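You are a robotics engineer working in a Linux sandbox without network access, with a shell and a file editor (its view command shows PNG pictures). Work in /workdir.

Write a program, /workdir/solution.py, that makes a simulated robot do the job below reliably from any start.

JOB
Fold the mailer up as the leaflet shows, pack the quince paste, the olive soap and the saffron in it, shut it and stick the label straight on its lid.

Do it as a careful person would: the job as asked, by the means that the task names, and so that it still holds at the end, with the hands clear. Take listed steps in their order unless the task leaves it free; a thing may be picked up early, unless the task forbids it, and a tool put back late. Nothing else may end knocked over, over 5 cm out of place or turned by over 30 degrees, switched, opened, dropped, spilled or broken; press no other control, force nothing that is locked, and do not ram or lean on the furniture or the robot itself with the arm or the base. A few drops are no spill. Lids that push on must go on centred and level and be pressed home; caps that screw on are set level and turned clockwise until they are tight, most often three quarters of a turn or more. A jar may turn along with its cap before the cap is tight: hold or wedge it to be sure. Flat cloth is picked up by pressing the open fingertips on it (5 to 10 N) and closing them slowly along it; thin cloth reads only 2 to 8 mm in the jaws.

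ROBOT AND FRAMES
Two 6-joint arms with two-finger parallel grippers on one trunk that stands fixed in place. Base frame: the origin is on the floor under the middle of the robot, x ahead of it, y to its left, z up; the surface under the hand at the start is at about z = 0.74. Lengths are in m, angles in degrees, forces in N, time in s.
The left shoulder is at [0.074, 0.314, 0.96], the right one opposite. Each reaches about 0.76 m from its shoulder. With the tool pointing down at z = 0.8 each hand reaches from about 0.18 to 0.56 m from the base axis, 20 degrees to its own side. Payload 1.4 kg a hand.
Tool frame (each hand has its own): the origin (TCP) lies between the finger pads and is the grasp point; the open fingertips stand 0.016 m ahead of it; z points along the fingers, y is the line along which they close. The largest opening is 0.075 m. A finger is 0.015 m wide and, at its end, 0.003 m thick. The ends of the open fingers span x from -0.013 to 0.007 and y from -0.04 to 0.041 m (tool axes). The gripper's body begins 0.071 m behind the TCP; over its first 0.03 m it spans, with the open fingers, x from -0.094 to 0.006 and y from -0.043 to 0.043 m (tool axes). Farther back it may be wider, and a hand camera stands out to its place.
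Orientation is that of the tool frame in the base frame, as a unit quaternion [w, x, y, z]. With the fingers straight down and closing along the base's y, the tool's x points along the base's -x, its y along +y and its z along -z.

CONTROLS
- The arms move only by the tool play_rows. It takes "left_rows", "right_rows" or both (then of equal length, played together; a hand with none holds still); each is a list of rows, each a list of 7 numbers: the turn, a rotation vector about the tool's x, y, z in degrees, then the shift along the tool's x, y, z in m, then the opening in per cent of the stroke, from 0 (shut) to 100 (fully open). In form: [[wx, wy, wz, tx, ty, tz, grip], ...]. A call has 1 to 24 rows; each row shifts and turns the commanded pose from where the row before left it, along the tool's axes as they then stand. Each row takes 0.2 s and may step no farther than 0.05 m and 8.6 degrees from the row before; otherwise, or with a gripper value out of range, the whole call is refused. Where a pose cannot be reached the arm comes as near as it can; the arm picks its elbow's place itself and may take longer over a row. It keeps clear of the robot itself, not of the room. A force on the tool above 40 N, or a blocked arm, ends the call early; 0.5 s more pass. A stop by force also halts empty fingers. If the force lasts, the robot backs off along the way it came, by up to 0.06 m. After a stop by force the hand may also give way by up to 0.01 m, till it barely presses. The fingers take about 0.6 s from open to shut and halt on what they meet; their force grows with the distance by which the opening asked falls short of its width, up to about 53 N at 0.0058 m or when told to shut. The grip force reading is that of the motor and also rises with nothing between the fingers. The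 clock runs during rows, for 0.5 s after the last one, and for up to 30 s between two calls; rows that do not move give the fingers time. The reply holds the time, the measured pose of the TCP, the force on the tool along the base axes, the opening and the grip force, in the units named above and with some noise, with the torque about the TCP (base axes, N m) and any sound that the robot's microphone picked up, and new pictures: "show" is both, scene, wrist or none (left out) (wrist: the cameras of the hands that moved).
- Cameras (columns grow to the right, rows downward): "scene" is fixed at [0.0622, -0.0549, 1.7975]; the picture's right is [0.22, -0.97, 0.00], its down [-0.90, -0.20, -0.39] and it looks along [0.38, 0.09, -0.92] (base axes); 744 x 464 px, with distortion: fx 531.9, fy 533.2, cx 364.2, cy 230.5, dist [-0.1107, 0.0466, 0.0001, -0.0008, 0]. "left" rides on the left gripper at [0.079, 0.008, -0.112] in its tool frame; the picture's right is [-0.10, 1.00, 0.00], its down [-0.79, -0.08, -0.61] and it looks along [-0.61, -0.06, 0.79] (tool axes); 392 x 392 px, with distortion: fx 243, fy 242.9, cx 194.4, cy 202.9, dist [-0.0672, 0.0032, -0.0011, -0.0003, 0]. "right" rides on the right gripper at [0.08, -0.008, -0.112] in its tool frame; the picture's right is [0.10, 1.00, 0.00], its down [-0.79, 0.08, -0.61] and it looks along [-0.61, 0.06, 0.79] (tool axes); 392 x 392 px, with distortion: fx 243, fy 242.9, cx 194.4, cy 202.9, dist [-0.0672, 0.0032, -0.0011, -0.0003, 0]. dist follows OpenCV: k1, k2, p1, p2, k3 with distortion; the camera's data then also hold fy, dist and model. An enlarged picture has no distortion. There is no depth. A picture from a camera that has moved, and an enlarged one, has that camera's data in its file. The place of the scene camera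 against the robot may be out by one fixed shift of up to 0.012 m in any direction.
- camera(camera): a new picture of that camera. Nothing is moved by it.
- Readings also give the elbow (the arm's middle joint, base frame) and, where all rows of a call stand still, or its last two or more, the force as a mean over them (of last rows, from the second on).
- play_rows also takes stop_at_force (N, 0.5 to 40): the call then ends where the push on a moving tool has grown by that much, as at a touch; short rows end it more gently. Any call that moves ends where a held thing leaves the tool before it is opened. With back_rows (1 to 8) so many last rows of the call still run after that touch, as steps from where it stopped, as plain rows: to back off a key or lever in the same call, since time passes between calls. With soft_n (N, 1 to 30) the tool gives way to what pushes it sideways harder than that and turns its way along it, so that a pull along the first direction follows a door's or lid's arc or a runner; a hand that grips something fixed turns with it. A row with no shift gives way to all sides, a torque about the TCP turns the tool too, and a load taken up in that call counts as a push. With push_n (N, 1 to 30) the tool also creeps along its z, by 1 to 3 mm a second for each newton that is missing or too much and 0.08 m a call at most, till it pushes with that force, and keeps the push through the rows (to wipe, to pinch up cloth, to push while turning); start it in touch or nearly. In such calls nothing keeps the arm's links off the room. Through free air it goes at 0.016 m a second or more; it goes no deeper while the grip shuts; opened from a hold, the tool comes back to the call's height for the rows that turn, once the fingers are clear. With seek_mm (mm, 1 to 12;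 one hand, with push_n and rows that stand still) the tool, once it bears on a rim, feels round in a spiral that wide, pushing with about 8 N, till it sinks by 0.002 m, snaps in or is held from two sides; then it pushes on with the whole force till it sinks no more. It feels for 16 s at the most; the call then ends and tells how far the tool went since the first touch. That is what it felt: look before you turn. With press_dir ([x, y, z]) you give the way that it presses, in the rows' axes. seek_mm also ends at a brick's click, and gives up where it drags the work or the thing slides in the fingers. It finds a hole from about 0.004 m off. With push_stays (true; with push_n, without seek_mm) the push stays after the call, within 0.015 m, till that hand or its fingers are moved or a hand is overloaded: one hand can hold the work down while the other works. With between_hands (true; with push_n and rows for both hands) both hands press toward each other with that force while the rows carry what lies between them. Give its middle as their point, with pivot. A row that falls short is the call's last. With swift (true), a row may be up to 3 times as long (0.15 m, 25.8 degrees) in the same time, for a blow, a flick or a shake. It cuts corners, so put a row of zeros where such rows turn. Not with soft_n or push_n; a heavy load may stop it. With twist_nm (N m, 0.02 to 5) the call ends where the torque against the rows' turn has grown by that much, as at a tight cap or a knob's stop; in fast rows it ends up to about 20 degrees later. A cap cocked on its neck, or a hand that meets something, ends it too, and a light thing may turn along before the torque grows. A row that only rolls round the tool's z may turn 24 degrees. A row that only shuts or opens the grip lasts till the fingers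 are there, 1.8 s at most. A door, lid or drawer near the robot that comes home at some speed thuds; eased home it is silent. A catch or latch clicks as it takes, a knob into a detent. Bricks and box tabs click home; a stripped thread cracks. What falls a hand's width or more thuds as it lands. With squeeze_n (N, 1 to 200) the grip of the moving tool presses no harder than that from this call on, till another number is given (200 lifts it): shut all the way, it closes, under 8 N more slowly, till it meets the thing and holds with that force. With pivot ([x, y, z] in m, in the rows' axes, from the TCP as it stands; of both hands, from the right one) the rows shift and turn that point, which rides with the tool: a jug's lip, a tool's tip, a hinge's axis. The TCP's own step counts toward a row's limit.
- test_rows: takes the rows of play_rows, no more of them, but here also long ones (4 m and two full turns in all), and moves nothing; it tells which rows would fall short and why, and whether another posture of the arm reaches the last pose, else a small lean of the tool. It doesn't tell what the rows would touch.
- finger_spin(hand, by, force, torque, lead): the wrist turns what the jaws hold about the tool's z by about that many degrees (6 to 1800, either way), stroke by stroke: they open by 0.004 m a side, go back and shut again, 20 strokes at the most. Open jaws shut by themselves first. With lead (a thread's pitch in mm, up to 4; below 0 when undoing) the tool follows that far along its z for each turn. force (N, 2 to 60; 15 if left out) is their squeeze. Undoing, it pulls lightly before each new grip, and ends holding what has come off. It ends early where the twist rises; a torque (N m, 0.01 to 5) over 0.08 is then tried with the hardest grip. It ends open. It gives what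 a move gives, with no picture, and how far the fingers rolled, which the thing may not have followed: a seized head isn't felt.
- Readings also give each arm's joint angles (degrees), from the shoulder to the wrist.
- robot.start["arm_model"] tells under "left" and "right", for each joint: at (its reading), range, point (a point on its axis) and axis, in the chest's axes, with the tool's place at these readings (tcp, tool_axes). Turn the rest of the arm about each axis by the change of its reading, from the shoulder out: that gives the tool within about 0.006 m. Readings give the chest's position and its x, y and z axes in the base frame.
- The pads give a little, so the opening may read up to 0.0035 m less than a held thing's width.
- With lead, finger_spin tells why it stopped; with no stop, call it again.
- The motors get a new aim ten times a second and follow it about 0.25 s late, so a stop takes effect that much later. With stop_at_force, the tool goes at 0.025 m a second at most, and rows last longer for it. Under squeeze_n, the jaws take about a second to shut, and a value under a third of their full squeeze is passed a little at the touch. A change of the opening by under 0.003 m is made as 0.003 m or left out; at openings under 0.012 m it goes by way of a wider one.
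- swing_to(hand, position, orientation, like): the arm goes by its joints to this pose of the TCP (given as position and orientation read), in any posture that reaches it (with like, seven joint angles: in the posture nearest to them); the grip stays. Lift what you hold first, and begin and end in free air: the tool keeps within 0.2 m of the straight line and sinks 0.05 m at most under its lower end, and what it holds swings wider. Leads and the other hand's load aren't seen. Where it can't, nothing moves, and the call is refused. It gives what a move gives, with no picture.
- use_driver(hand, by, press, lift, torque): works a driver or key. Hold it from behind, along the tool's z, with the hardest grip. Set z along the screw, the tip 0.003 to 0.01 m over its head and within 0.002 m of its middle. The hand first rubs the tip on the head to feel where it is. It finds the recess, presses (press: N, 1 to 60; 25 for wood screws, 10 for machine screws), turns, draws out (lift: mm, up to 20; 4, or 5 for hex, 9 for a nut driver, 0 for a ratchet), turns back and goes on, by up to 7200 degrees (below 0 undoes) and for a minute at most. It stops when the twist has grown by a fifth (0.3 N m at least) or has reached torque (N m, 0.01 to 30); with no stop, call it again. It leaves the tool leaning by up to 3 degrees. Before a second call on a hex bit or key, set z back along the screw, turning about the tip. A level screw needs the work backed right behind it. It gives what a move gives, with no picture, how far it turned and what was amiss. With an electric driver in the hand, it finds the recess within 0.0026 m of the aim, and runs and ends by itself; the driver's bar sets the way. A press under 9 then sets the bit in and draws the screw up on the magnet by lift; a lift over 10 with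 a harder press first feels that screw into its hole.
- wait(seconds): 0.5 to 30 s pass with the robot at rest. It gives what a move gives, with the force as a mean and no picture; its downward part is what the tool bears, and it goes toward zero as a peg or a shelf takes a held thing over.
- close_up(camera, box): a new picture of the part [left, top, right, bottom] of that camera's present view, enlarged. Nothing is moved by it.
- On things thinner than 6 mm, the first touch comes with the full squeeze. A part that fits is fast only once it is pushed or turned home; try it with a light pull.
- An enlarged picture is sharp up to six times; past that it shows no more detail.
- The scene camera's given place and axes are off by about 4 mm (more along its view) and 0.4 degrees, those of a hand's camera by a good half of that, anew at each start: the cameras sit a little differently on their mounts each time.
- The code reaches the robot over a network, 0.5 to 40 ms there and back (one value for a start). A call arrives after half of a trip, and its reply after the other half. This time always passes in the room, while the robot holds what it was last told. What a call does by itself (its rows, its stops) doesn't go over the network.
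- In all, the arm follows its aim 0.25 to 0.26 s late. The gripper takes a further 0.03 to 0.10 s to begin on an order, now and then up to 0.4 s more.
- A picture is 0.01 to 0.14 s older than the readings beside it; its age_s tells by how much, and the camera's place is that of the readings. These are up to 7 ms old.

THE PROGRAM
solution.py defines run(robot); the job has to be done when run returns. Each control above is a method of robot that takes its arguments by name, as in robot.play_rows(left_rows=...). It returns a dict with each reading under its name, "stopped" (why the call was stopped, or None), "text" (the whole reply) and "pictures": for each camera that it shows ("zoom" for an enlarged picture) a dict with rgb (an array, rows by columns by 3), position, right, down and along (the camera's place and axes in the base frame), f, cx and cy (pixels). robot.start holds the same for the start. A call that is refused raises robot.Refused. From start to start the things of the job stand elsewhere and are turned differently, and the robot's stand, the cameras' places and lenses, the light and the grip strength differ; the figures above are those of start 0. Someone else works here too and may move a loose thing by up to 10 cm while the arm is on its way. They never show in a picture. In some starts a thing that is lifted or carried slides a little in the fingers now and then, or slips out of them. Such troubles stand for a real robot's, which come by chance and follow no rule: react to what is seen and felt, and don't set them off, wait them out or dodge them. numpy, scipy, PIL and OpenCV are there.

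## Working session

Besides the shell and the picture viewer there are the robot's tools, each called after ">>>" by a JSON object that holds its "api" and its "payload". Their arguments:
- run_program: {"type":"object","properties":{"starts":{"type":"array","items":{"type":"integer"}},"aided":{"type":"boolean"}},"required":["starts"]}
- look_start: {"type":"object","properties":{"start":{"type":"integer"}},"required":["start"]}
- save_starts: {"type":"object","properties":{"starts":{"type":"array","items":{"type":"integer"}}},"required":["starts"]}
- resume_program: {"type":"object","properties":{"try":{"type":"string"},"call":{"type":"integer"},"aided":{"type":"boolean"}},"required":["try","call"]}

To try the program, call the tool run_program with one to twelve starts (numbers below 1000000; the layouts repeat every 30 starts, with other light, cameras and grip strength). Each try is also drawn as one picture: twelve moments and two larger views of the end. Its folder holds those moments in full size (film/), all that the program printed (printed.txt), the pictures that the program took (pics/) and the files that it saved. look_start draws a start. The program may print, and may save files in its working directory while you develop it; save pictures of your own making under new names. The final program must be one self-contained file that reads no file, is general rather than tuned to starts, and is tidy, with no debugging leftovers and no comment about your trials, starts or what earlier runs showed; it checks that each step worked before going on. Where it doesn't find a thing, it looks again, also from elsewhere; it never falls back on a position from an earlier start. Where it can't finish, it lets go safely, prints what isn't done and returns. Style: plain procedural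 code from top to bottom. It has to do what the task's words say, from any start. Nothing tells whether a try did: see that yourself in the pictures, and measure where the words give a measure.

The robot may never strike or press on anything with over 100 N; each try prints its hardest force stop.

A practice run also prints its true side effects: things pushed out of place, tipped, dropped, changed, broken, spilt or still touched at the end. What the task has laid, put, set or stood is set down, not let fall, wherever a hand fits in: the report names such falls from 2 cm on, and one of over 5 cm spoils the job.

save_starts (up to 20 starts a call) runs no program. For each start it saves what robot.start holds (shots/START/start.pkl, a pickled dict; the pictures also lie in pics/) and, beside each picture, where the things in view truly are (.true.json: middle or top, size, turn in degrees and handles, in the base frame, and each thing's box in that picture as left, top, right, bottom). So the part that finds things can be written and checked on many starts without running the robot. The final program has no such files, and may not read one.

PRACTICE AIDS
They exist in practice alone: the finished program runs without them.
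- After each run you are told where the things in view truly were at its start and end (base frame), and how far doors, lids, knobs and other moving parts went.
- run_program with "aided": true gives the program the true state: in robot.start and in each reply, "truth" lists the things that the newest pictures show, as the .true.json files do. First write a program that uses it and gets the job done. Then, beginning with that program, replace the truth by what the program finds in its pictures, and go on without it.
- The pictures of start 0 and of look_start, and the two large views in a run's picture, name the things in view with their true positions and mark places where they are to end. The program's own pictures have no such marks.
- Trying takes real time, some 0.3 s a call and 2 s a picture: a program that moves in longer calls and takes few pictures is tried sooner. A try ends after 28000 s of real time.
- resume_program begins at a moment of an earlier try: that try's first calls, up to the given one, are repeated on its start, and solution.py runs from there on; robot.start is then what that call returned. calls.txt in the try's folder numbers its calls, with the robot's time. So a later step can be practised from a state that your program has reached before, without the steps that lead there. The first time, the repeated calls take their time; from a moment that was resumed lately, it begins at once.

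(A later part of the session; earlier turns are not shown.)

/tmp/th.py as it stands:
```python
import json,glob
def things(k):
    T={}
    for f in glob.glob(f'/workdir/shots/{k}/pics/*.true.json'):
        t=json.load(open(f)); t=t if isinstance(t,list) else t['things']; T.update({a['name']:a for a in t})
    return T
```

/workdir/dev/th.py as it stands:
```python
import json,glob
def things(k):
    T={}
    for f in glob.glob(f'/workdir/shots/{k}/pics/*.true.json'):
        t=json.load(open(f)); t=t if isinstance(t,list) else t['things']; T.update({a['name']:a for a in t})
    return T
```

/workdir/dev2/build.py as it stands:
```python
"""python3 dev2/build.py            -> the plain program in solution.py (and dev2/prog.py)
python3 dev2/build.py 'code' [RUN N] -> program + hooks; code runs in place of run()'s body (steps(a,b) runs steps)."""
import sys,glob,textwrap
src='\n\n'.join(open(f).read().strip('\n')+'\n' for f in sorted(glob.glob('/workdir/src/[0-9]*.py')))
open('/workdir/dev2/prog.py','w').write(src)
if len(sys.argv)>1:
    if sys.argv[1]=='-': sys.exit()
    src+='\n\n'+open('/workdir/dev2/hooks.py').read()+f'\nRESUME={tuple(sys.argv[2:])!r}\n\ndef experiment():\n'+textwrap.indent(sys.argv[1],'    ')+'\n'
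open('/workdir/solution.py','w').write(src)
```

```bash
cd /workdir && cat src/1_geometry.py src/2_motion.py
```

```text
"""Folds a card mailer, packs three cartons into it, shuts it and sticks a label on its lid.

Poses are 4x4 matrices in the base frame. A hand's pose is that of its fingers' ends, with the tool's axes.
The mailer's frame lies in the middle of its floor: X to its right, Y towards its lid, Z up.
"""
import itertools
import re

import cv2
import numpy as np
from scipy.optimize import least_squares
from scipy.spatial.transform import Rotation

TABLE = 0.74
CARD = 0.003
STROKE = 0.075
HANDS = ("left", "right")
OTHER = {"left": "right", "right": "left"}
SIGN = {"left": -1, "right": 1}
X, Y, UP = np.eye(3)
S = {}


class Trouble(Exception):
    """A step did not go as it should."""


class Slip(Trouble):
    """What a hand carried has left it."""


def require(condition, complaint):
    if not condition:
        raise Trouble(complaint)


# ---------------------------------------------------------------- geometry

def unit(v):
    return np.asarray(v, float) / (np.linalg.norm(v) + 1e-12)


def rot(axis, degrees):
    return cv2.Rodrigues(unit(axis) * np.radians(degrees))[0]


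def rotvec(R):
    return np.degrees(Rotation.from_matrix(R).as_rotvec())


def cos_sin(degrees):
    return np.cos(np.radians(degrees)), np.sin(np.radians(degrees))


def frame(R, p):
    T = np.eye(4)
    T[:3, :3], T[:3, 3] = R, p
    return T


def shift(p):
    return frame(np.eye(3), p)


def hinge(point, axis, degrees):
    R = rot(axis, degrees)
    return frame(R, point - R @ point)


def apply(T, points):
    return np.asarray(points, float) @ T[:3, :3].T + T[:3, 3]


def level(x, y, yaw, z=TABLE + CARD / 2):
    return frame(rot(UP, yaw), [x, y, z])


def yaw_of(T):
    return np.degrees(np.arctan2(T[1, 0], T[0, 0]))


def apart(a, b):
    """Distance and angle between two poses."""
    return np.linalg.norm(b[:3, 3] - a[:3, 3]), np.linalg.norm(rotvec(a[:3, :3].T @ b[:3, :3]))


def between(a, b, n):
    turn = rotvec(a[:3, :3].T @ b[:3, :3])
    return [frame(a[:3, :3] @ rot(turn, t * np.linalg.norm(turn)), a[:3, 3] + t * (b[:3, 3] - a[:3, 3]))
            for t in np.arange(1, n + 1) / n]


def raised(T, height):
    return shift(height * UP) @ T


def backed(T, distance):
    return T @ shift([0, 0, -distance])


def tool_axes(pointing, camera):
    """Tool axes with the fingers along `pointing` and the camera's side towards `camera`."""
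    z = unit(pointing)
    x = unit(camera - z * (z @ camera))
    return np.column_stack([x, np.cross(z, x), z])


def corners(size):
    """Corners of a block that stands on the origin."""
    return np.array(list(itertools.product((-0.5, 0.5), (-0.5, 0.5), (0, 1)))) * size


def distance_to(T, size, points):
    """How near the points come to a block that stands at T."""
    local = apply(np.linalg.inv(T), points) - size[2] / 2 * UP
    return np.linalg.norm(np.maximum(np.abs(local) - np.divide(size, 2), 0), axis=-1).min()


def rim(T, size):
    """Points round the foot of a block that stands at T."""
    return apply(T, border(corners(size)[[0, 4, 6, 2], :2], 0.01)[0])


# ---------------------------------------------------------------- the things

SIZES = {"olive soap": (0.06, 0.04, 0.018), "quince paste": (0.075, 0.048, 0.018), "saffron": (0.052, 0.036, 0.017),
         "label": (0.056, 0.084, 0.0002), "feeder": (0.12, 0.118, 0.076)}
CARTONS = ("olive soap", "quince paste", "saffron")


def mailer_panels():
    """For each panel its parent, a point on its crease, the crease's axis and its outline in the flat blank."""
    def mirrored(half):
        return half + [(-x, y) for x, y in half[::-1]]
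    panels = {
        "base": (None, None, None, mirrored([(.0932, -.054), (.0932, .054)])),
        "front": ("base", -.054 * Y, -X,
                  mirrored([(.004, -.1085), (.009, -.1122), (.0107, -.1183), (.09, -.1183), (.09, -.054)])),
        "back": ("base", .054 * Y, X, mirrored([(.09, .054), (.09, .119)])),
        "lid": ("back", .119 * Y, X, mirrored([(.0824, .119), (.0824, .2237)])),
        "tuck": ("lid", .2237 * Y, X,
                 mirrored([(.0772, .2237), (.0772, .2605), (.074, .2716), (.0658, .2795), (.0547, .2826)]))}
    ear = [(.09, .0575), (.135, .0575), (.139, .0614), (.139, .1013), (.1144, .1155), (.09, .117)]
    wing = [(.0824, .1215), (.0946, .1234), (.107, .13), (.119, .141), (.129, .153), (.1377, .1657), (.1377, .1973),
            (.0824, .2167)]
    outer = [(.0932, -.054), (.0985, -.0555), (.158, -.0555), (.158, .0555), (.0985, .0555), (.0932, .054)]
    top = [(.158, -.0515), (.1652, -.0512), (.1652, .0512), (.158, .0515)]
    inner = [(.1652, -.0512), (.227, -.048), (.227, .048), (.1652, .0512)]
    for side, s in SIGN.items():
        for name, parent, x, outline in (
                ("front ear", "front", .0897, [(x, -y) for x, y in ear[::-1]]), ("back ear", "back", .0897, ear),
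                ("wing", "lid", .082, wing), ("outer", "base", .0932, outer), ("top", f"{side} outer", .1582, top),
                ("inner", f"{side} top", .1652, inner)):
            panels[f"{side} {name}"] = (parent, s * x * X, -s * Y, [(s * x, y) for x, y in outline[::s]])
    return panels


PANELS = mailer_panels()


def panel_frames(angles):
    """Where the flat blank's frame lies for each panel, in the mailer's frame, with the creases at these angles."""
    frames = {"base": np.eye(4)}
    for name, (parent, point, axis, _) in PANELS.items():
        if parent:
            frames[name] = frames[parent] @ hinge(point, axis, angles.get(name, 0.0))
    return frames


def border(outline, step):
    """Points along an outline, with their outward normals."""
    outline = np.c_[outline, np.zeros(len(outline))]
    points, normals = [], []
    for a, b in zip(outline, np.roll(outline, -1, 0)):
        n = max(1, round(np.linalg.norm(b - a) / step))
        points += [a + t * (b - a) for t in (np.arange(n) + 0.5) / n]
        normals += [np.cross(unit(b - a), UP)] * n
    return np.array(points), np.array(normals)


def within(name, point):
    return cv2.pointPolygonTest(np.float32(PANELS[name][3]), (float(point[0]), float(point[1])), False) >= 0


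def cut_edge():
    """Points on the upper side of the flat blank's cut edge, with their outward normals."""
    points, normals = map(np.vstack, zip(*(border(panel[3], 0.005) for panel in PANELS.values())))
    free = [not any(within(name, p + d * n) for name in PANELS for d in (0.001, 0.005))
            for p, n in zip(points, normals)]
    return points[free] + CARD / 2 * UP, normals[free]


OUTLINE, OUTWARD = cut_edge()


def blank_mask(yaw, half, cell):
    """The flat blank on a square grid whose columns run along x and rows along y."""
    n = round(half / cell)
    mask = np.zeros((2 * n + 1, 2 * n + 1), np.uint8)
    for panel in PANELS.values():
        outline = np.array(panel[3]) @ rot(UP, yaw)[:2, :2].T / cell + n
        cv2.fillPoly(mask, [np.int32(np.round(outline * 16))], 1, shift=4)
    return mask


# ---------------------------------------------------------------- the arms

JOINTS = [0, 1, 3, 4, 5, 6]
TIP = shift([0, 0, 0.016])
SINK = -0.0015 * UP
STIFFNESS = np.radians([80.0, 80.0, 80.0, 10.0, 10.0, 10.0])  # of the servos, N m a degree
FLEX = np.array([0.05, 0.05, 0.06, 0.45, 0.9, 0.5])  # give behind the encoders, degrees a N m
LAG = np.array([0.25, 1.0, 0.55, 0.6, 0.5, 0.45])  # degrees that friction holds a joint back
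SAG = np.array([0.0, 0.14, 0.08, 0.0, 0.0, 0.0])
MASSES = np.array([0, 1.3, 1.0, 0.4, 0.4, 0.7])
MOST_GIVE = 0.08
MOST_TRIM = 3.0
NO_FORCE = np.zeros(3)
FINGER_SECTIONS = ((0, -.008, .003), (.015, -.018, .005), (.03, -.028, .007), (.045, -.042, .013), (.058, -.057, .018),
                   (.073, -.092, .024), (.105, -.094, .024))  # distance from the end, far edge, thickness


def finger_points(gap):
    return [(x, s * (gap / 2 + thick), -d) for s in (1, -1) for d, edge, thick in FINGER_SECTIONS
            for x in np.linspace(edge, 0.006, 4)]


def read_pose(hand):
    w, x, y, z = S["reply"][hand + "_orientation"]
    return frame(Rotation.from_quat([x, y, z, w]).as_matrix(), S["reply"][hand + "_position"])


def read_joints(hand):
    return np.array(S["reply"][hand + "_joint angles"])[JOINTS]


def opening(hand):
    return S["reply"][hand + "_opening"]


def begin(robot):
    """Sets up what is known of the arms. `errors` holds joint zeros, base shift and the camera's mount."""
    S.clear()
    S.update(robot=robot, reply=robot.start, M=np.eye(4), angles={}, things={}, card={}, held=None, load=None,
             clicks=0, latched=[])
    S["scene"] = {**robot.start["pictures"]["scene"], "correction": np.eye(4)}
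    chest = np.array(robot.start["chest position"])
    for hand in HANDS:
        model = robot.start["arm_model"][hand]
        S[hand] = dict(
            zero=np.array(model["at"])[JOINTS], range=np.array(model["range"])[JOINTS].T,
            points=np.array(model["point"])[JOINTS] + chest, axes=np.array([unit(model["axis"][j]) for j in JOINTS]),
            tool=frame(Rotation.from_matrix(np.array(model["tool_axes"]).T).as_matrix(), model["tcp"] + chest),
            errors=np.zeros(15), contact=np.zeros(3), way=np.zeros(6), gap=STROKE, sightings=[])
        start_afresh(hand)


def start_afresh(hand):
    """Takes the measured pose for the commanded one."""
    S[hand].update(command=read_pose(hand), sent=read_joints(hand), push=NO_FORCE)
    S[hand]["aim"] = joints(hand)


def settle(hand):
    """Makes the measured pose the commanded one, for the robot too."""
    S[hand]["command"], reading = read_pose(hand), S["reply"]
    call("swing_to", hand=hand, position=list(reading[hand + "_position"]),
         orientation=list(reading[hand + "_orientation"]), like=list(reading[hand + "_joint angles"]))


def call(name, **arguments):
    try:
        reply = getattr(S["robot"], name)(**arguments)
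    except S["robot"].Refused as refusal:
        raise Trouble(f"{name} was refused: {refusal}")
    if "left_position" in reply:
        S["reply"] = reply
        S["clicks"] += any("heard" in line and "click" in line for line in reply["text"].splitlines())
    return reply


def chain(hand, q):
    """The TCP's pose, the joints' points and the joints' axes at the joint angles q."""
    arm, T, points, axes = S[hand], np.eye(4), [], []
    for point, axis, turn in zip(arm["points"], arm["axes"], q - arm["zero"]):
        points.append(apply(T, point))
        axes.append(T[:3, :3] @ axis)
        T = T @ hinge(point, axis, turn)
    return T @ arm["tool"], np.array(points), np.array(axes)


def torques(hand, q, push, weight=0.0):
    """Joint torques from what the fingers push against and from the arm's weight."""
    T, points, axes = chain(hand, q)
    centres = np.array([points[0], points[1:3].mean(0), points[2:4].mean(0), *points[3:5], apply(T, [-0.03, 0, -0.1])])
    moments = np.cumsum((MASSES[:, None] * centres)[::-1], 0)[::-1] - np.cumsum(MASSES[::-1])[::-1, None] * points
    levers = apply(T @ TIP, S[hand]["contact"]) - points
    return (axes * (np.cross(moments, -9.8 * weight * UP) - np.cross(levers, push))).sum(1)


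def joints(hand):
    """The joints' true angles."""
    q = read_joints(hand)
    return q + S[hand]["errors"][:6] + FLEX * torques(hand, q, S[hand]["push"], 1.0)


def tip_at(hand, q):
    return shift(S[hand]["errors"][6:9] + SINK) @ chain(hand, q)[0] @ TIP


def pose(hand):
    return tip_at(hand, joints(hand))


def aimed(hand):
    return tip_at(hand, S[hand]["aim"])


def limits(hand):
    """The joints' usable range, short of their stops and of a stretched elbow."""
    low, high = S[hand]["range"] + S[hand]["errors"][:6]
    return low + [2, 2, 20, 2, 2, 2], high - 2


def solve_joints(hand, T, q):
    """Joint angles near q for the pose T and by how much they miss it; at a joint's limit the attitude gives way."""
    low, high = limits(hand)
    goal, tried = shift(-S[hand]["errors"][6:9] - SINK) @ T, []
    for _ in range(50):
        now, points, axes = chain(hand, q)
        now = now @ TIP
        error = np.r_[goal[:3, 3] - now[:3, 3], np.radians(rotvec(goal[:3, :3] @ now[:3, :3].T))]
        tried.append((q, np.linalg.norm(error[:3]) / 0.003 + np.degrees(np.linalg.norm(error[3:])) / 10))
        J = np.vstack([np.cross(axes, now[:3, 3] - points).T, axes.T])
        step = np.linalg.lstsq(np.vstack([J, 0.01 * np.eye(6)]), np.r_[error, np.zeros(6)], rcond=None)[0]
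        stuck = ((q <= low) & (step < 0)) | ((q >= high) & (step > 0))
        if stuck.any():
            weights = np.repeat([1, 0.02], 3)
            J = np.vstack([weights[:, None] * J * ~stuck, 0.002 * np.eye(6)])
            step = np.linalg.lstsq(J, np.r_[weights * error, np.zeros(6)], rcond=None)[0]
        if np.abs(step).max() < 1e-4:
            break
        q = np.clip(q + np.degrees(step) * min(1, 0.4 / np.abs(step).max()), low, high)
    return min(tried, key=lambda result: result[1])


def best_joints(hand, T):
    """As solve_joints, in whichever posture reaches T; a miss under 1 is near enough."""
    tried = []
    for roll in (0, -80, 80):
        tried.append(solve_joints(hand, T, np.array([30.0 * SIGN[hand], 40, 85, 30, 90, roll])))
        if tried[-1][1] < 0.1:
            break
    return min(tried, key=lambda result: result[1])


def track(hand, way, step, turn):
    """Rows of (joints, force, gap) along straight lines through a pose, or a list of poses.

    A pose may come in a tuple with the force to push with there (in the mailer's frame) and the jaws' gap.
    """
    q, T, force, gap, rows = S[hand]["aim"], aimed(hand), S[hand]["push"], S[hand]["gap"], []
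    for stop in way if isinstance(way, list) else [way]:
        goal, push, *wanted = stop if isinstance(stop, tuple) else (stop, NO_FORCE)
        push, wanted = S["M"][:3, :3] @ push, wanted[0] if wanted else gap
        distance, angle = apart(T, goal)
        n = int(np.ceil(max(distance / step, angle / turn, np.linalg.norm(push - force) / 7, 1e-6)))
        for t, P in zip(np.arange(1, n + 1) / n, between(T, goal, n)):
            q, miss = solve_joints(hand, P, q)
            require(miss < 1, f"the {hand} hand can't reach")
            f = force + t * (push - force)
            give = apart(chain(hand, q - torques(hand, q, f) / STIFFNESS)[0], chain(hand, q)[0])[0]
            rows.append((q, f * min(1, MOST_GIVE / (give + 1e-9)), gap + t * (wanted - gap)))
        T, force, gap = goal, push, wanted
    return rows


def by_joints(hand, way):
    """Rows of (joints, force, gap) that turn all joints evenly from pose to pose."""
    start, rows = S[hand]["aim"], []
    for T in way if isinstance(way, list) else [way]:
        goal, miss = best_joints(hand, T)
        require(miss < 1, f"the {hand} hand can't reach")
        poses = [tip_at(hand, q) for q in np.linspace(start, goal, 9)]
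        n = 8 * np.max([np.divide(apart(a, b), (0.04, 7.5)) for a, b in zip(poses, poses[1:])])
        n = int(max(n, np.abs(goal - start).max() / 8)) + 1
        rows += [(q, NO_FORCE, S[hand]["gap"]) for q in np.linspace(start, goal, n + 1)[1:]]
        start = goal
    return rows


def next_row(hand, q, force, gap):
    """The row that brings the soft arm to q while it pushes with that force."""
    arm = S[hand]
    sent = q - arm["errors"][:6] - FLEX * torques(hand, q, force, 1.0) - torques(hand, q, force) / STIFFNESS
    arm["way"] = np.clip(arm["way"] + (sent - arm["sent"]) / 0.15, -1, 1)
    target = np.clip(sent - SAG + LAG * arm["way"], arm["range"][0] + 1.2, arm["range"][1] - 1.2)
    move = np.linalg.inv(arm["command"]) @ chain(hand, target)[0]
    turn, offset = rotvec(move[:3, :3]), move[:3, 3]
    turn, offset = unit(turn) * min(np.linalg.norm(turn), 8.5), unit(offset) * min(np.linalg.norm(offset), 0.049)
    arm.update(command=arm["command"] @ frame(rot(turn, np.linalg.norm(turn)), offset), aim=q, push=force, sent=sent,
               gap=gap)
    return [float(v) for v in (*turn, *offset, np.clip(100 * gap / STROKE, 0, 100))]


def missing_force(hand):
    """The further push that would bring the fingers to where they are aimed."""
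    levers = np.array([torques(hand, S[hand]["aim"], direction) for direction in np.eye(3)])
    return np.linalg.solve(levers * np.radians(1 / STIFFNESS) @ levers.T, (aimed(hand) - pose(hand))[:3, 3])


def drive(paths, hold=0, feel=None, **options):
    """Plays the hands' rows together, and the last of them `hold` more times.

    The forces are eased where the robot would take them for a block or for a move against its own body.
    The hand named by `feel` goes a few rows at a time and trims its force so as to stay on its way.
    """
    total, done, ease = max(map(len, paths.values())) + hold, 0, 1.0
    trim = dict.fromkeys(paths, NO_FORCE)
    while done < total:
        span, before = range(done, min(done + (3 if feel else 24), total)), {hand: dict(S[hand]) for hand in paths}
        rows = {hand + "_rows": [next_row(hand, q, ease * (force + trim[hand]), gap)
                                 for q, force, gap in (path[min(k, len(path) - 1)] for k in span)]
                for hand, path in paths.items()}
        verdict = call("test_rows", **rows)["text"]
        if "fall short" in verdict:
            for hand in paths:
                S[hand].update(before[hand])
            ease -= 0.15
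            require(ease > 0.3, verdict)
            continue
        reply = call("play_rows", **rows, **options)
        stopped, done = reply["stopped"] or "", span.stop
        on_course = all(apart(pose(hand), aimed(hand))[0] < 0.02 for hand in paths)
        if "held thing" in stopped and S["load"] not in paths or "blocked" in stopped and on_course and ease > 0.6:
            done = span.start + int(re.search(r"row (\d+)", stopped).group(1)) - 1
            total, ease = total + 2, ease - 0.15 * ("blocked" in stopped)
            for hand in HANDS:
                S[hand]["command"] = read_pose(hand)
                if hand not in paths and S[hand]["push"].any():
                    stay(hand, S[hand]["gap"], hold=2)
        elif stopped:
            for hand in HANDS:
                start_afresh(hand)
            raise (Slip if "held thing" in stopped else Trouble)(stopped)
        elif short := re.search(r"out of reach.*?row (\d+)", reply["text"]):
            done, total, ease = span.start + int(short.group(1)), total + 2, ease - 0.15
            for hand in paths:
                settle(hand)
            require(ease > 0.5, "a move fell short")
        elif feel:
            wanted = trim[feel] + 0.7 * missing_force(feel)
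            trim[feel] = unit(wanted) * min(np.linalg.norm(wanted), MOST_TRIM)


def allowed(hand, way, gap):
    """Whether the robot finds that the hand can go through these poses without meeting its body."""
    qs = [q - S[hand]["errors"][:6] for q, _, _ in by_joints(hand, way)]
    poses = [S[hand]["command"], *(chain(hand, q)[0] for q in qs[::-(len(qs) // 24 + 1)][::-1])]
    moves = [np.linalg.inv(a) @ b for a, b in zip(poses, poses[1:])]
    rows = [[float(v) for v in (*rotvec(move[:3, :3]), *move[:3, 3], 100 * gap / STROKE)] for move in moves]
    return "fall short" not in call("test_rows", **{hand + "_rows": rows})["text"]


def go(hand, way, other=None, gap=None, step=0.008, turn=5.0, **options):
    """Moves a hand, and the other one along with it if it has a way too, in straight lines."""
    if gap is not None:
        S[hand]["gap"] = gap
    ways = {hand: way, OTHER[hand]: other}
    drive({h: track(h, w, step, turn) for h, w in ways.items() if w is not None}, **options)


def fly(hand, way, other=None, gap=None, **options):
    """As go, but through free air and by the joints; a gap is for both hands."""
    ways = {h: w for h, w in ((hand, way), (OTHER[hand], other)) if w is not None}
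    for h in ways if gap is not None else ():
        S[h]["gap"] = gap
    drive({h: by_joints(h, w) for h, w in ways.items()}, **options)


def stay(hand, gap, **options):
    """Sets the jaws while the arm keeps its place and its push."""
    drive({hand: [(S[hand]["aim"], S[hand]["push"], gap)]}, **options)


def pause(seconds):
    call("wait", seconds=seconds)


def at(point, pointing, camera):
    """A hand's pose given in the mailer's frame."""
    return S["M"] @ frame(tool_axes(pointing, np.asarray(camera, float)), point)


def shifted(T, offset):
    return shift(S["M"][:3, :3] @ offset) @ T


def finger(T, x=0.0, y=0.0):
    """The hand's pose that puts the point (x, y) of the fingers' ends at T."""
    return T @ shift([-x, -y, 0])


def resting(T):
    """The hand's pose that puts the lowest corner of the shut fingers at T."""
    return finger(T, 0.006 if T[2, 0] < 0 else -0.008, -0.003 * np.sign(T[2, 1]))


def turned(T, point, axis, degrees):
    """T turned about a line given in the mailer's frame."""
    return hinge(apply(S["M"], point), S["M"][:3, :3] @ axis, degrees) @ T


def fingertip(hand):
    """Where the hand touches, in the mailer's frame."""
    return apply(np.linalg.inv(S["M"]) @ pose(hand), S[hand]["contact"])


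def shoulder(hand):
    return S[hand]["points"][0] * [1, 1, 0]


def nearer_hand(T):
    return "left" if T[1, 3] > 0.05 else "right"


def parked(hand):
    s = SIGN[hand]
    return frame(tool_axes([0.1, -0.15 * s, -1], np.array([-1, s, 0])), [0.22, -0.48 * s, 0.97])


def park():
    fly("left", parked("left"), parked("right"), gap=STROKE, hold=1)


def standby(hand):
    """A pose beside the mailer from which the hand's camera sees it."""
    s = SIGN[hand]
    return frame(tool_axes([0.2 - 0.1 * s, 1.05 * s, -1], -X), S["M"][:3, 3] + [0.015 * s - 0.085, -0.235 * s, 0.17])


def stand_by():
    fly("left", standby("left"), standby("right"), gap=0.0, hold=1)
```

```bash
cd /workdir && cat src/5_goods.py src/8_run.py
```

```text
# ---------------------------------------------------------------- handling the cartons

PLATE = shift([0.057, 0, 0.845]), (0.2, 1.0, 0.05)


def hand_points(gap):
    camera = list(itertools.product((0.066, 0.104), (-0.022, 0.022), (-0.116, -0.152)))
    wrist = list(itertools.product((-0.075, -0.013), (-0.031, 0.031), (-0.16, -0.21)))
    return np.array(finger_points(gap) + camera + wrist)


def room_at(points, but):
    """How near these points come to any of the things but some."""
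    return min((distance_to(*thing, points) for name, thing in S["things"].items() if name not in but), default=1.0)


def fits(hand, T, gap, but=(), room=0.006):
    """Whether the hand reaches T with ease and keeps clear of the robot and of all things but some."""
    points = apply(T, hand_points(gap))
    if room_at(points, but) < room:
        return False
    q, miss = best_joints(hand, T)
    low, high = limits(hand)
    return (miss < 0.1 and min(*(q - low), *(high - q)) > 2
            and distance_to(*PLATE, points - S[hand]["errors"][6:9]) > 0.015
            and distance_to(*PLATE, chain(hand, q)[1][3:5]) > 0.065)


def carton_grip(bearing, lean):
    """The hand's pose in the frame of a carton's foot; it points along the bearing and leans back from it."""
    u, (c, s) = rot(UP, bearing) @ X, cos_sin(lean)
    return frame(tool_axes(s * u - c * UP, -u), 0.006 * s * u + (0.004 + 0.006 * s) * UP)


def width_of(name, bearing):
    return SIZES[name][1 - round(bearing / 90) % 2]


def can_grip(name, hand, C, bearing, lean, skew=0):
    T, gap = C @ carton_grip(bearing + skew, lean), min(width_of(name, bearing) + 0.022, STROKE)
    way = [raised(T, height) for height in (0.12, 0.06, 0)]
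    return all(fits(hand, T, gap, but=[name]) for T in way[::-1]) and allowed(hand, way, gap)


def packing_grip(name, C):
    """A grip (hand, bearing, lean) with which the carton at C goes into the mailer, or None."""
    hand, bearings, leans = ("right", (90, 270), (15, 10)) if name == "saffron" else ("left", (0, 180), (28, 22, 35))
    grips = [(hand, bearing, lean) for lean in leans for bearing in bearings]
    return next((grip for grip in grips if can_grip(name, hand, C, *grip[1:])), None)


def any_grip(name, C):
    """Any grip (hand, bearing, lean, skew) on the carton at C, or None; the jaws turn it straight by the skew."""
    hand = "right" if name == "saffron" else "left"
    bearings = (0, 180) if name == "quince paste" else (0, 180, 90, 270)
    grips = [(hand, b, lean, skew) for skew in (0, 15, -15, 25, -25) for lean in (20, 5, 35, 45, 55) for b in bearings]
    return next((grip for grip in grips if can_grip(name, hand, C, *grip[1:])), None)


def standing(name):
    return S["things"][name][1] != SIZES[name]


def out_of_the_way(name, C):
    y = apply(C, corners(SIZES[name]))[:, 1]
    return y.max() < -0.14 if name == "saffron" else y.min() > 0.44


def waiting_place(name, hand, bearing, lean):
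    """A free place beside the work where this grip can set the carton down, and from which it can be packed."""
    ys = (-0.21, -0.26, -0.31, -0.36, -0.41) if hand == "right" else (0.49, 0.52)
    spots = sorted(itertools.product(np.arange(0.38, 0.56, 0.02), ys), key=lambda p: abs(p[0] - 0.38) + abs(p[1]))
    for (x, y), turn in itertools.product(spots, (0, -30, 30, -60, 60)):
        out = np.array([x, y, 0]) - shoulder(hand)
        C = level(x, y, np.degrees(np.arctan2(out[1], out[0])) + turn - bearing, TABLE)
        if (room_at(rim(C, SIZES[name]), [name]) > 0.03 and out_of_the_way(name, C)
                and can_grip(name, hand, C, bearing, lean) and packing_grip(name, C)):
            return C
    raise Trouble(f"there is no room for the {name}")


def shove(name):
    """Tips a standing carton over, or draws a flat one by its top to where it can be gripped; tells if it could."""
    C, size = S["things"][name]
    flat, hand = not standing(name), nearer_hand(C)
    out = unit(C[:3, 3] - TABLE * UP - shoulder(hand))
    moves = [distance * rot(UP, bearing) @ X
             for distance in (0.06, 0.1) for bearing in (0, 45, -45, 90, -90, 135, -135, 180)]
    for move in moves if flat else (size[2] * C[:3, 1], -size[2] * C[:3, 1]):
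        goal, u = shift(move) @ C, unit(move)
        if (room_at(rim(goal, SIZES[name]), [name]) < 0.01 or goal[0, 3] < min(C[0, 3], 0.36)
                or flat and not any_grip(name, goal)):
            continue
        for lean, roll in itertools.product((0, 0.4, 0.8, -0.5, -0.8), (0, 90, -90)):
            spot = size[2] * UP if flat else (size[2] - 0.012) * UP - (size[1] / 2 + 0.02) * u
            start = resting(frame(tool_axes(lean * out - UP, rot(UP, roll) @ -out), C[:3, 3] + spot))
            end = shift(move if flat else 0.6 * move + 0.014 * u) @ start
            way = [shift(0.04 * out + 0.08 * UP) @ start, raised(start, 0.012), start, end, raised(end, 0.07)]
            if all(fits(hand, T, 0.0, [name]) for T in way) and allowed(hand, way, 0.0):
                down, along = -4 * flat * UP, 2 * flat * S["M"][:3, :3].T @ u
                fly(hand, way[0], gap=0.0)
                go(hand, [way[1], start, (start, down), (start, down + along), (end, down + along)], step=0.006, hold=1)
                go(hand, [end, way[-1]], step=0.02)
                fly(hand, parked(hand), hold=1)
                return True
    return False


def pick(name, hand, bearing, lean, skew=0):
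    """Takes the carton up, unless a last look from close by shows it elsewhere; tells whether the hand holds it."""
    C, G, width = S["things"][name][0], carton_grip(bearing + skew, lean), width_of(name, bearing)
    fly(hand, [raised(C @ G, 0.12), raised(C @ G, 0.06)], gap=min(width + 0.025, STROKE))
    pic = snapshot(hand)
    seen, size = fit_thing(name, pic, C, 0.7) or (C, SIZES[name] if stands_out(name, pic, C) else None)
    if size == SIZES[name] and np.all(np.less(apart(C, seen), (0.015, 12))):
        go(hand, [raised(seen @ G, 0.025), seen @ G], step=0.012, hold=6, feel=hand)
        for _ in range(3 if skew else 1):
            stay(hand, width - 0.004, squeeze_n=7, hold=5)
            if -0.003 < opening(hand) - width < 0.0015:
                S["load"], S["taken"] = hand, (seen @ G, width)
                go(hand, raised(seen @ G, 0.11), step=0.02)
                return True
            stay(hand, min(width + 0.02, STROKE), hold=1)
    go(hand, raised(C @ G, 0.12), step=0.025)
    fly(hand, parked(hand), hold=1)
    return False


def set_down(hand, way, width, feel=None):
    """Lowers the carton along the way and opens the jaws just wide enough to leave it."""
    go(hand, way, step=0.004, hold=1, feel=feel)
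    S["load"] = None
    stay(hand, width + 0.006, hold=1)


def put_back(hand):
    """Returns the carton in the hand to where it was taken from."""
    T, width = S["taken"]
    try:
        go(hand, raised(pose(hand), max(TABLE + 0.11 - pose(hand)[2, 3], 0)), step=0.02)
        fly(hand, raised(T, 0.11))
        set_down(hand, T, width)
    except Trouble as trouble:
        print(f"The carton can't be put back: {trouble}.")


def after_slip(hand):
    S["load"] = None
    T = aimed(hand)
    go(hand, raised(T, max(TABLE + 0.11 - T[2, 3], 0)), step=0.025)
    fly(hand, parked(hand), hold=1)


def set_aside(name):
    """Moves a carton towards where it can wait and be packed from; tells whether a hand could get at it."""
    C, size = S["things"][name]
    grip = None if standing(name) else any_grip(name, C)
    if grip is None:
        return shove(name)
    hand, bearing, lean, _ = grip
    goal = waiting_place(name, hand, bearing, lean)
    T = goal @ carton_grip(bearing, lean)
    try:
        if pick(name, *grip):
            fly(hand, raised(T, 0.11))
            go(hand, raised(T, 0.015), step=0.02)
            set_down(hand, T, width_of(name, bearing))
            S["things"][name] = goal, size
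            go(hand, raised(T, 0.1), step=0.025)
            fly(hand, parked(hand), hold=1)
    except Slip:
        after_slip(hand)
    return True


def clear_table():
    """Finds the cartons and the feeder, and moves those cartons that lie in the way of the folding."""
    find("label")
    for _ in range(12):
        astray = [name for name in CARTONS if not out_of_the_way(name, find(name)) or standing(name)]
        if not astray:
            return
        require(any(set_aside(name) for name in astray), f"no hand gets at the {astray[0]}")
    raise Trouble("the cartons stay in the way")


def inside(name):
    """Whether the carton lies within the mailer's walls."""
    x, y, _ = apply(np.linalg.inv(S["M"]), S["things"][name][0][:3, 3])
    return abs(x) < 0.075 and abs(y) < 0.045


def stow(name, hand, bearing, lean, xs):
    """Brings the carton in over the front wall at the first x, lowers it at the second and slides it to the last."""
    def place(x, height):
        turn, y = (90, 0.004) if hand == "left" else (180, 0.0)
        return S["M"] @ level(x, y, turn - bearing, CARD / 2 + height)

    def spot(x, height, y=0.0):
        return shifted(place(x, height) @ carton_grip(bearing, lean), y * Y)
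    entry, low, end = xs
    before = shifted(spot(entry, 0.095, -0.051), SIGN[hand] * 0.03 * X)
    aside = shifted(before, SIGN[hand] * 0.16 * X)
    fly(hand, aside)
    go(hand, [before, spot(entry, 0.085, -0.006), spot(entry, 0.04, -0.006), spot(low, 0.024)], step=0.02)
    set_down(hand, [spot(low, 0.002), *[spot(end, 0.002)] * 2, spot(end, 0.0)], width_of(name, bearing), hand)
    go(hand, spot(end, 0.075), step=0.025)
    seen = fit_thing(name, snapshot(hand), place(end, 0.0), 0.3)
    go(hand, [before, aside], step=0.025)
    park()
    S["things"][name] = seen or (place(end, 0.0), SIZES[name])
    return seen


def pack(name, xs):
    """Puts a carton into the mailer, its long side from front to back."""
    for _ in range(7):
        grip = packing_grip(name, find(name))
        if inside(name):
            return
        if grip is None or standing(name):
            require(set_aside(name), f"no hand gets at the {name}")
            continue
        fly(OTHER[grip[0]], standby(OTHER[grip[0]]), hold=1)
        see()
        try:
            if pick(name, *grip) and stow(name, *grip, xs) and inside(name):
                return
        except Slip:
            after_slip(grip[0])
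        park()
    raise Trouble(f"the {name} could not be packed")
# ---------------------------------------------------------------- the job

STEPS = [(survey, "find the mailer"),
         (clear_table, "clear the place of work"),
         (lay_out, "lay the blank out"),
         (lift_flaps, "break the first creases"),
         (fold_back_wall, "fold the back wall"),
         (fold_front_wall, "fold the front wall"),
         (turn_to_robot, "turn the mailer"),
         (fold_right_side, "fold the right side"),
         (fold_left_side, "fold the left side"),
         (pack_cartons, "pack the cartons"),
         (fold_wings, "fold the wings"),
         (shut_lid, "shut the lid"),
         (stick_label, "stick the label on")]


def retreat(hand):
    """Brings a hand up over the mailer's height and out to its own side."""
    T = aimed(hand)
    spot = np.clip(T[:2, 3], (0.27, -0.4), (0.42, 0.5))
    highs = [frame(P[:3, :3], [*spot, TABLE + height])
             for height in (0.27, 0.23, 0.19) for P in (T, standby(hand), parked(hand))]
    fly(hand, [high for high in highs if best_joints(hand, high)[1] < 1][:1] + [parked(hand)], hold=1)


def withdraw():
    """Takes all force off, lets go of everything and brings the hands well clear of the mailer."""
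    if S["load"]:
        put_back(S["load"])
    for hand in sorted(HANDS, key=lambda hand: bool(S["held"]) and hand == S["held"][0]):
        T, gap = pose(hand), min(opening(hand) + 0.014, STROKE)
        start_afresh(hand)
        for move in (lambda: settle(hand), lambda: go(hand, T, gap=gap, hold=2, squeeze_n=200),
                     lambda: go(hand, backed(T, 0.06), step=0.015), lambda: retreat(hand)):
            try:
                move()
            except Trouble as trouble:
                print(f"The {hand} hand is hindered: {trouble}.")
    S.update(held=None, load=None)


def take_stock():
    """Looks afresh at a mailer that is partly folded."""
    if S["angles"]:
        stand_by()
        see({name: S["angles"][name] for name in loose_creases()})


def attempt(step, tries=3):
    """Runs a step, and again from where things stand if it fails; tells whether it is done."""
    for again in range(tries):
        try:
            if again:
                take_stock()
            step()
            return True
        except Trouble as trouble:
            print(f"Trouble: {trouble}.")
            withdraw()
    return False


def run(robot):
    begin(robot)
    for k, (step, _) in enumerate(STEPS):
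        if not attempt(step):
            print(f"Not done: {', '.join(name for _, name in STEPS[k:])}.")
            return
    print("The mailer is folded, packed, shut and labelled.")
```

```bash
cd /workdir && python3 dev2/build.py 'steps(0,13,cheat=False)' && awk 'length>120' src/*.py; python3 dev2/fake.py "[0,25]" 1 13 3.5 2>&1 | tail -20
```

```text
0  23 55 92 145 174 183 278 374 516 606 654 723 calls 373 views [3, 3, 3, 3] drags 2 [('olive soap', ('left', 180, 35), [0.38, 0.49]), ('saffron', ('right', 0, 35), [0.38, -0.21])] cpu 5
25  62 93 131 184 213 222 317 413 534 623 672 743 calls 380 views [3, 3, 3, 3] drags 2 [('olive soap', ('left', 0, 20), [0.38, 0.49]), ('shove', 'quince paste', True), ('quince paste', ('left', 0, 20), [0.48, 0.49])] cpu 6
```

```bash
cd /workdir && cp -r src src_105 && python3 dev2/build.py 'steps(0,13,cheat=False)' && wc -l solution.py
```

```text
2323 solution.py
```

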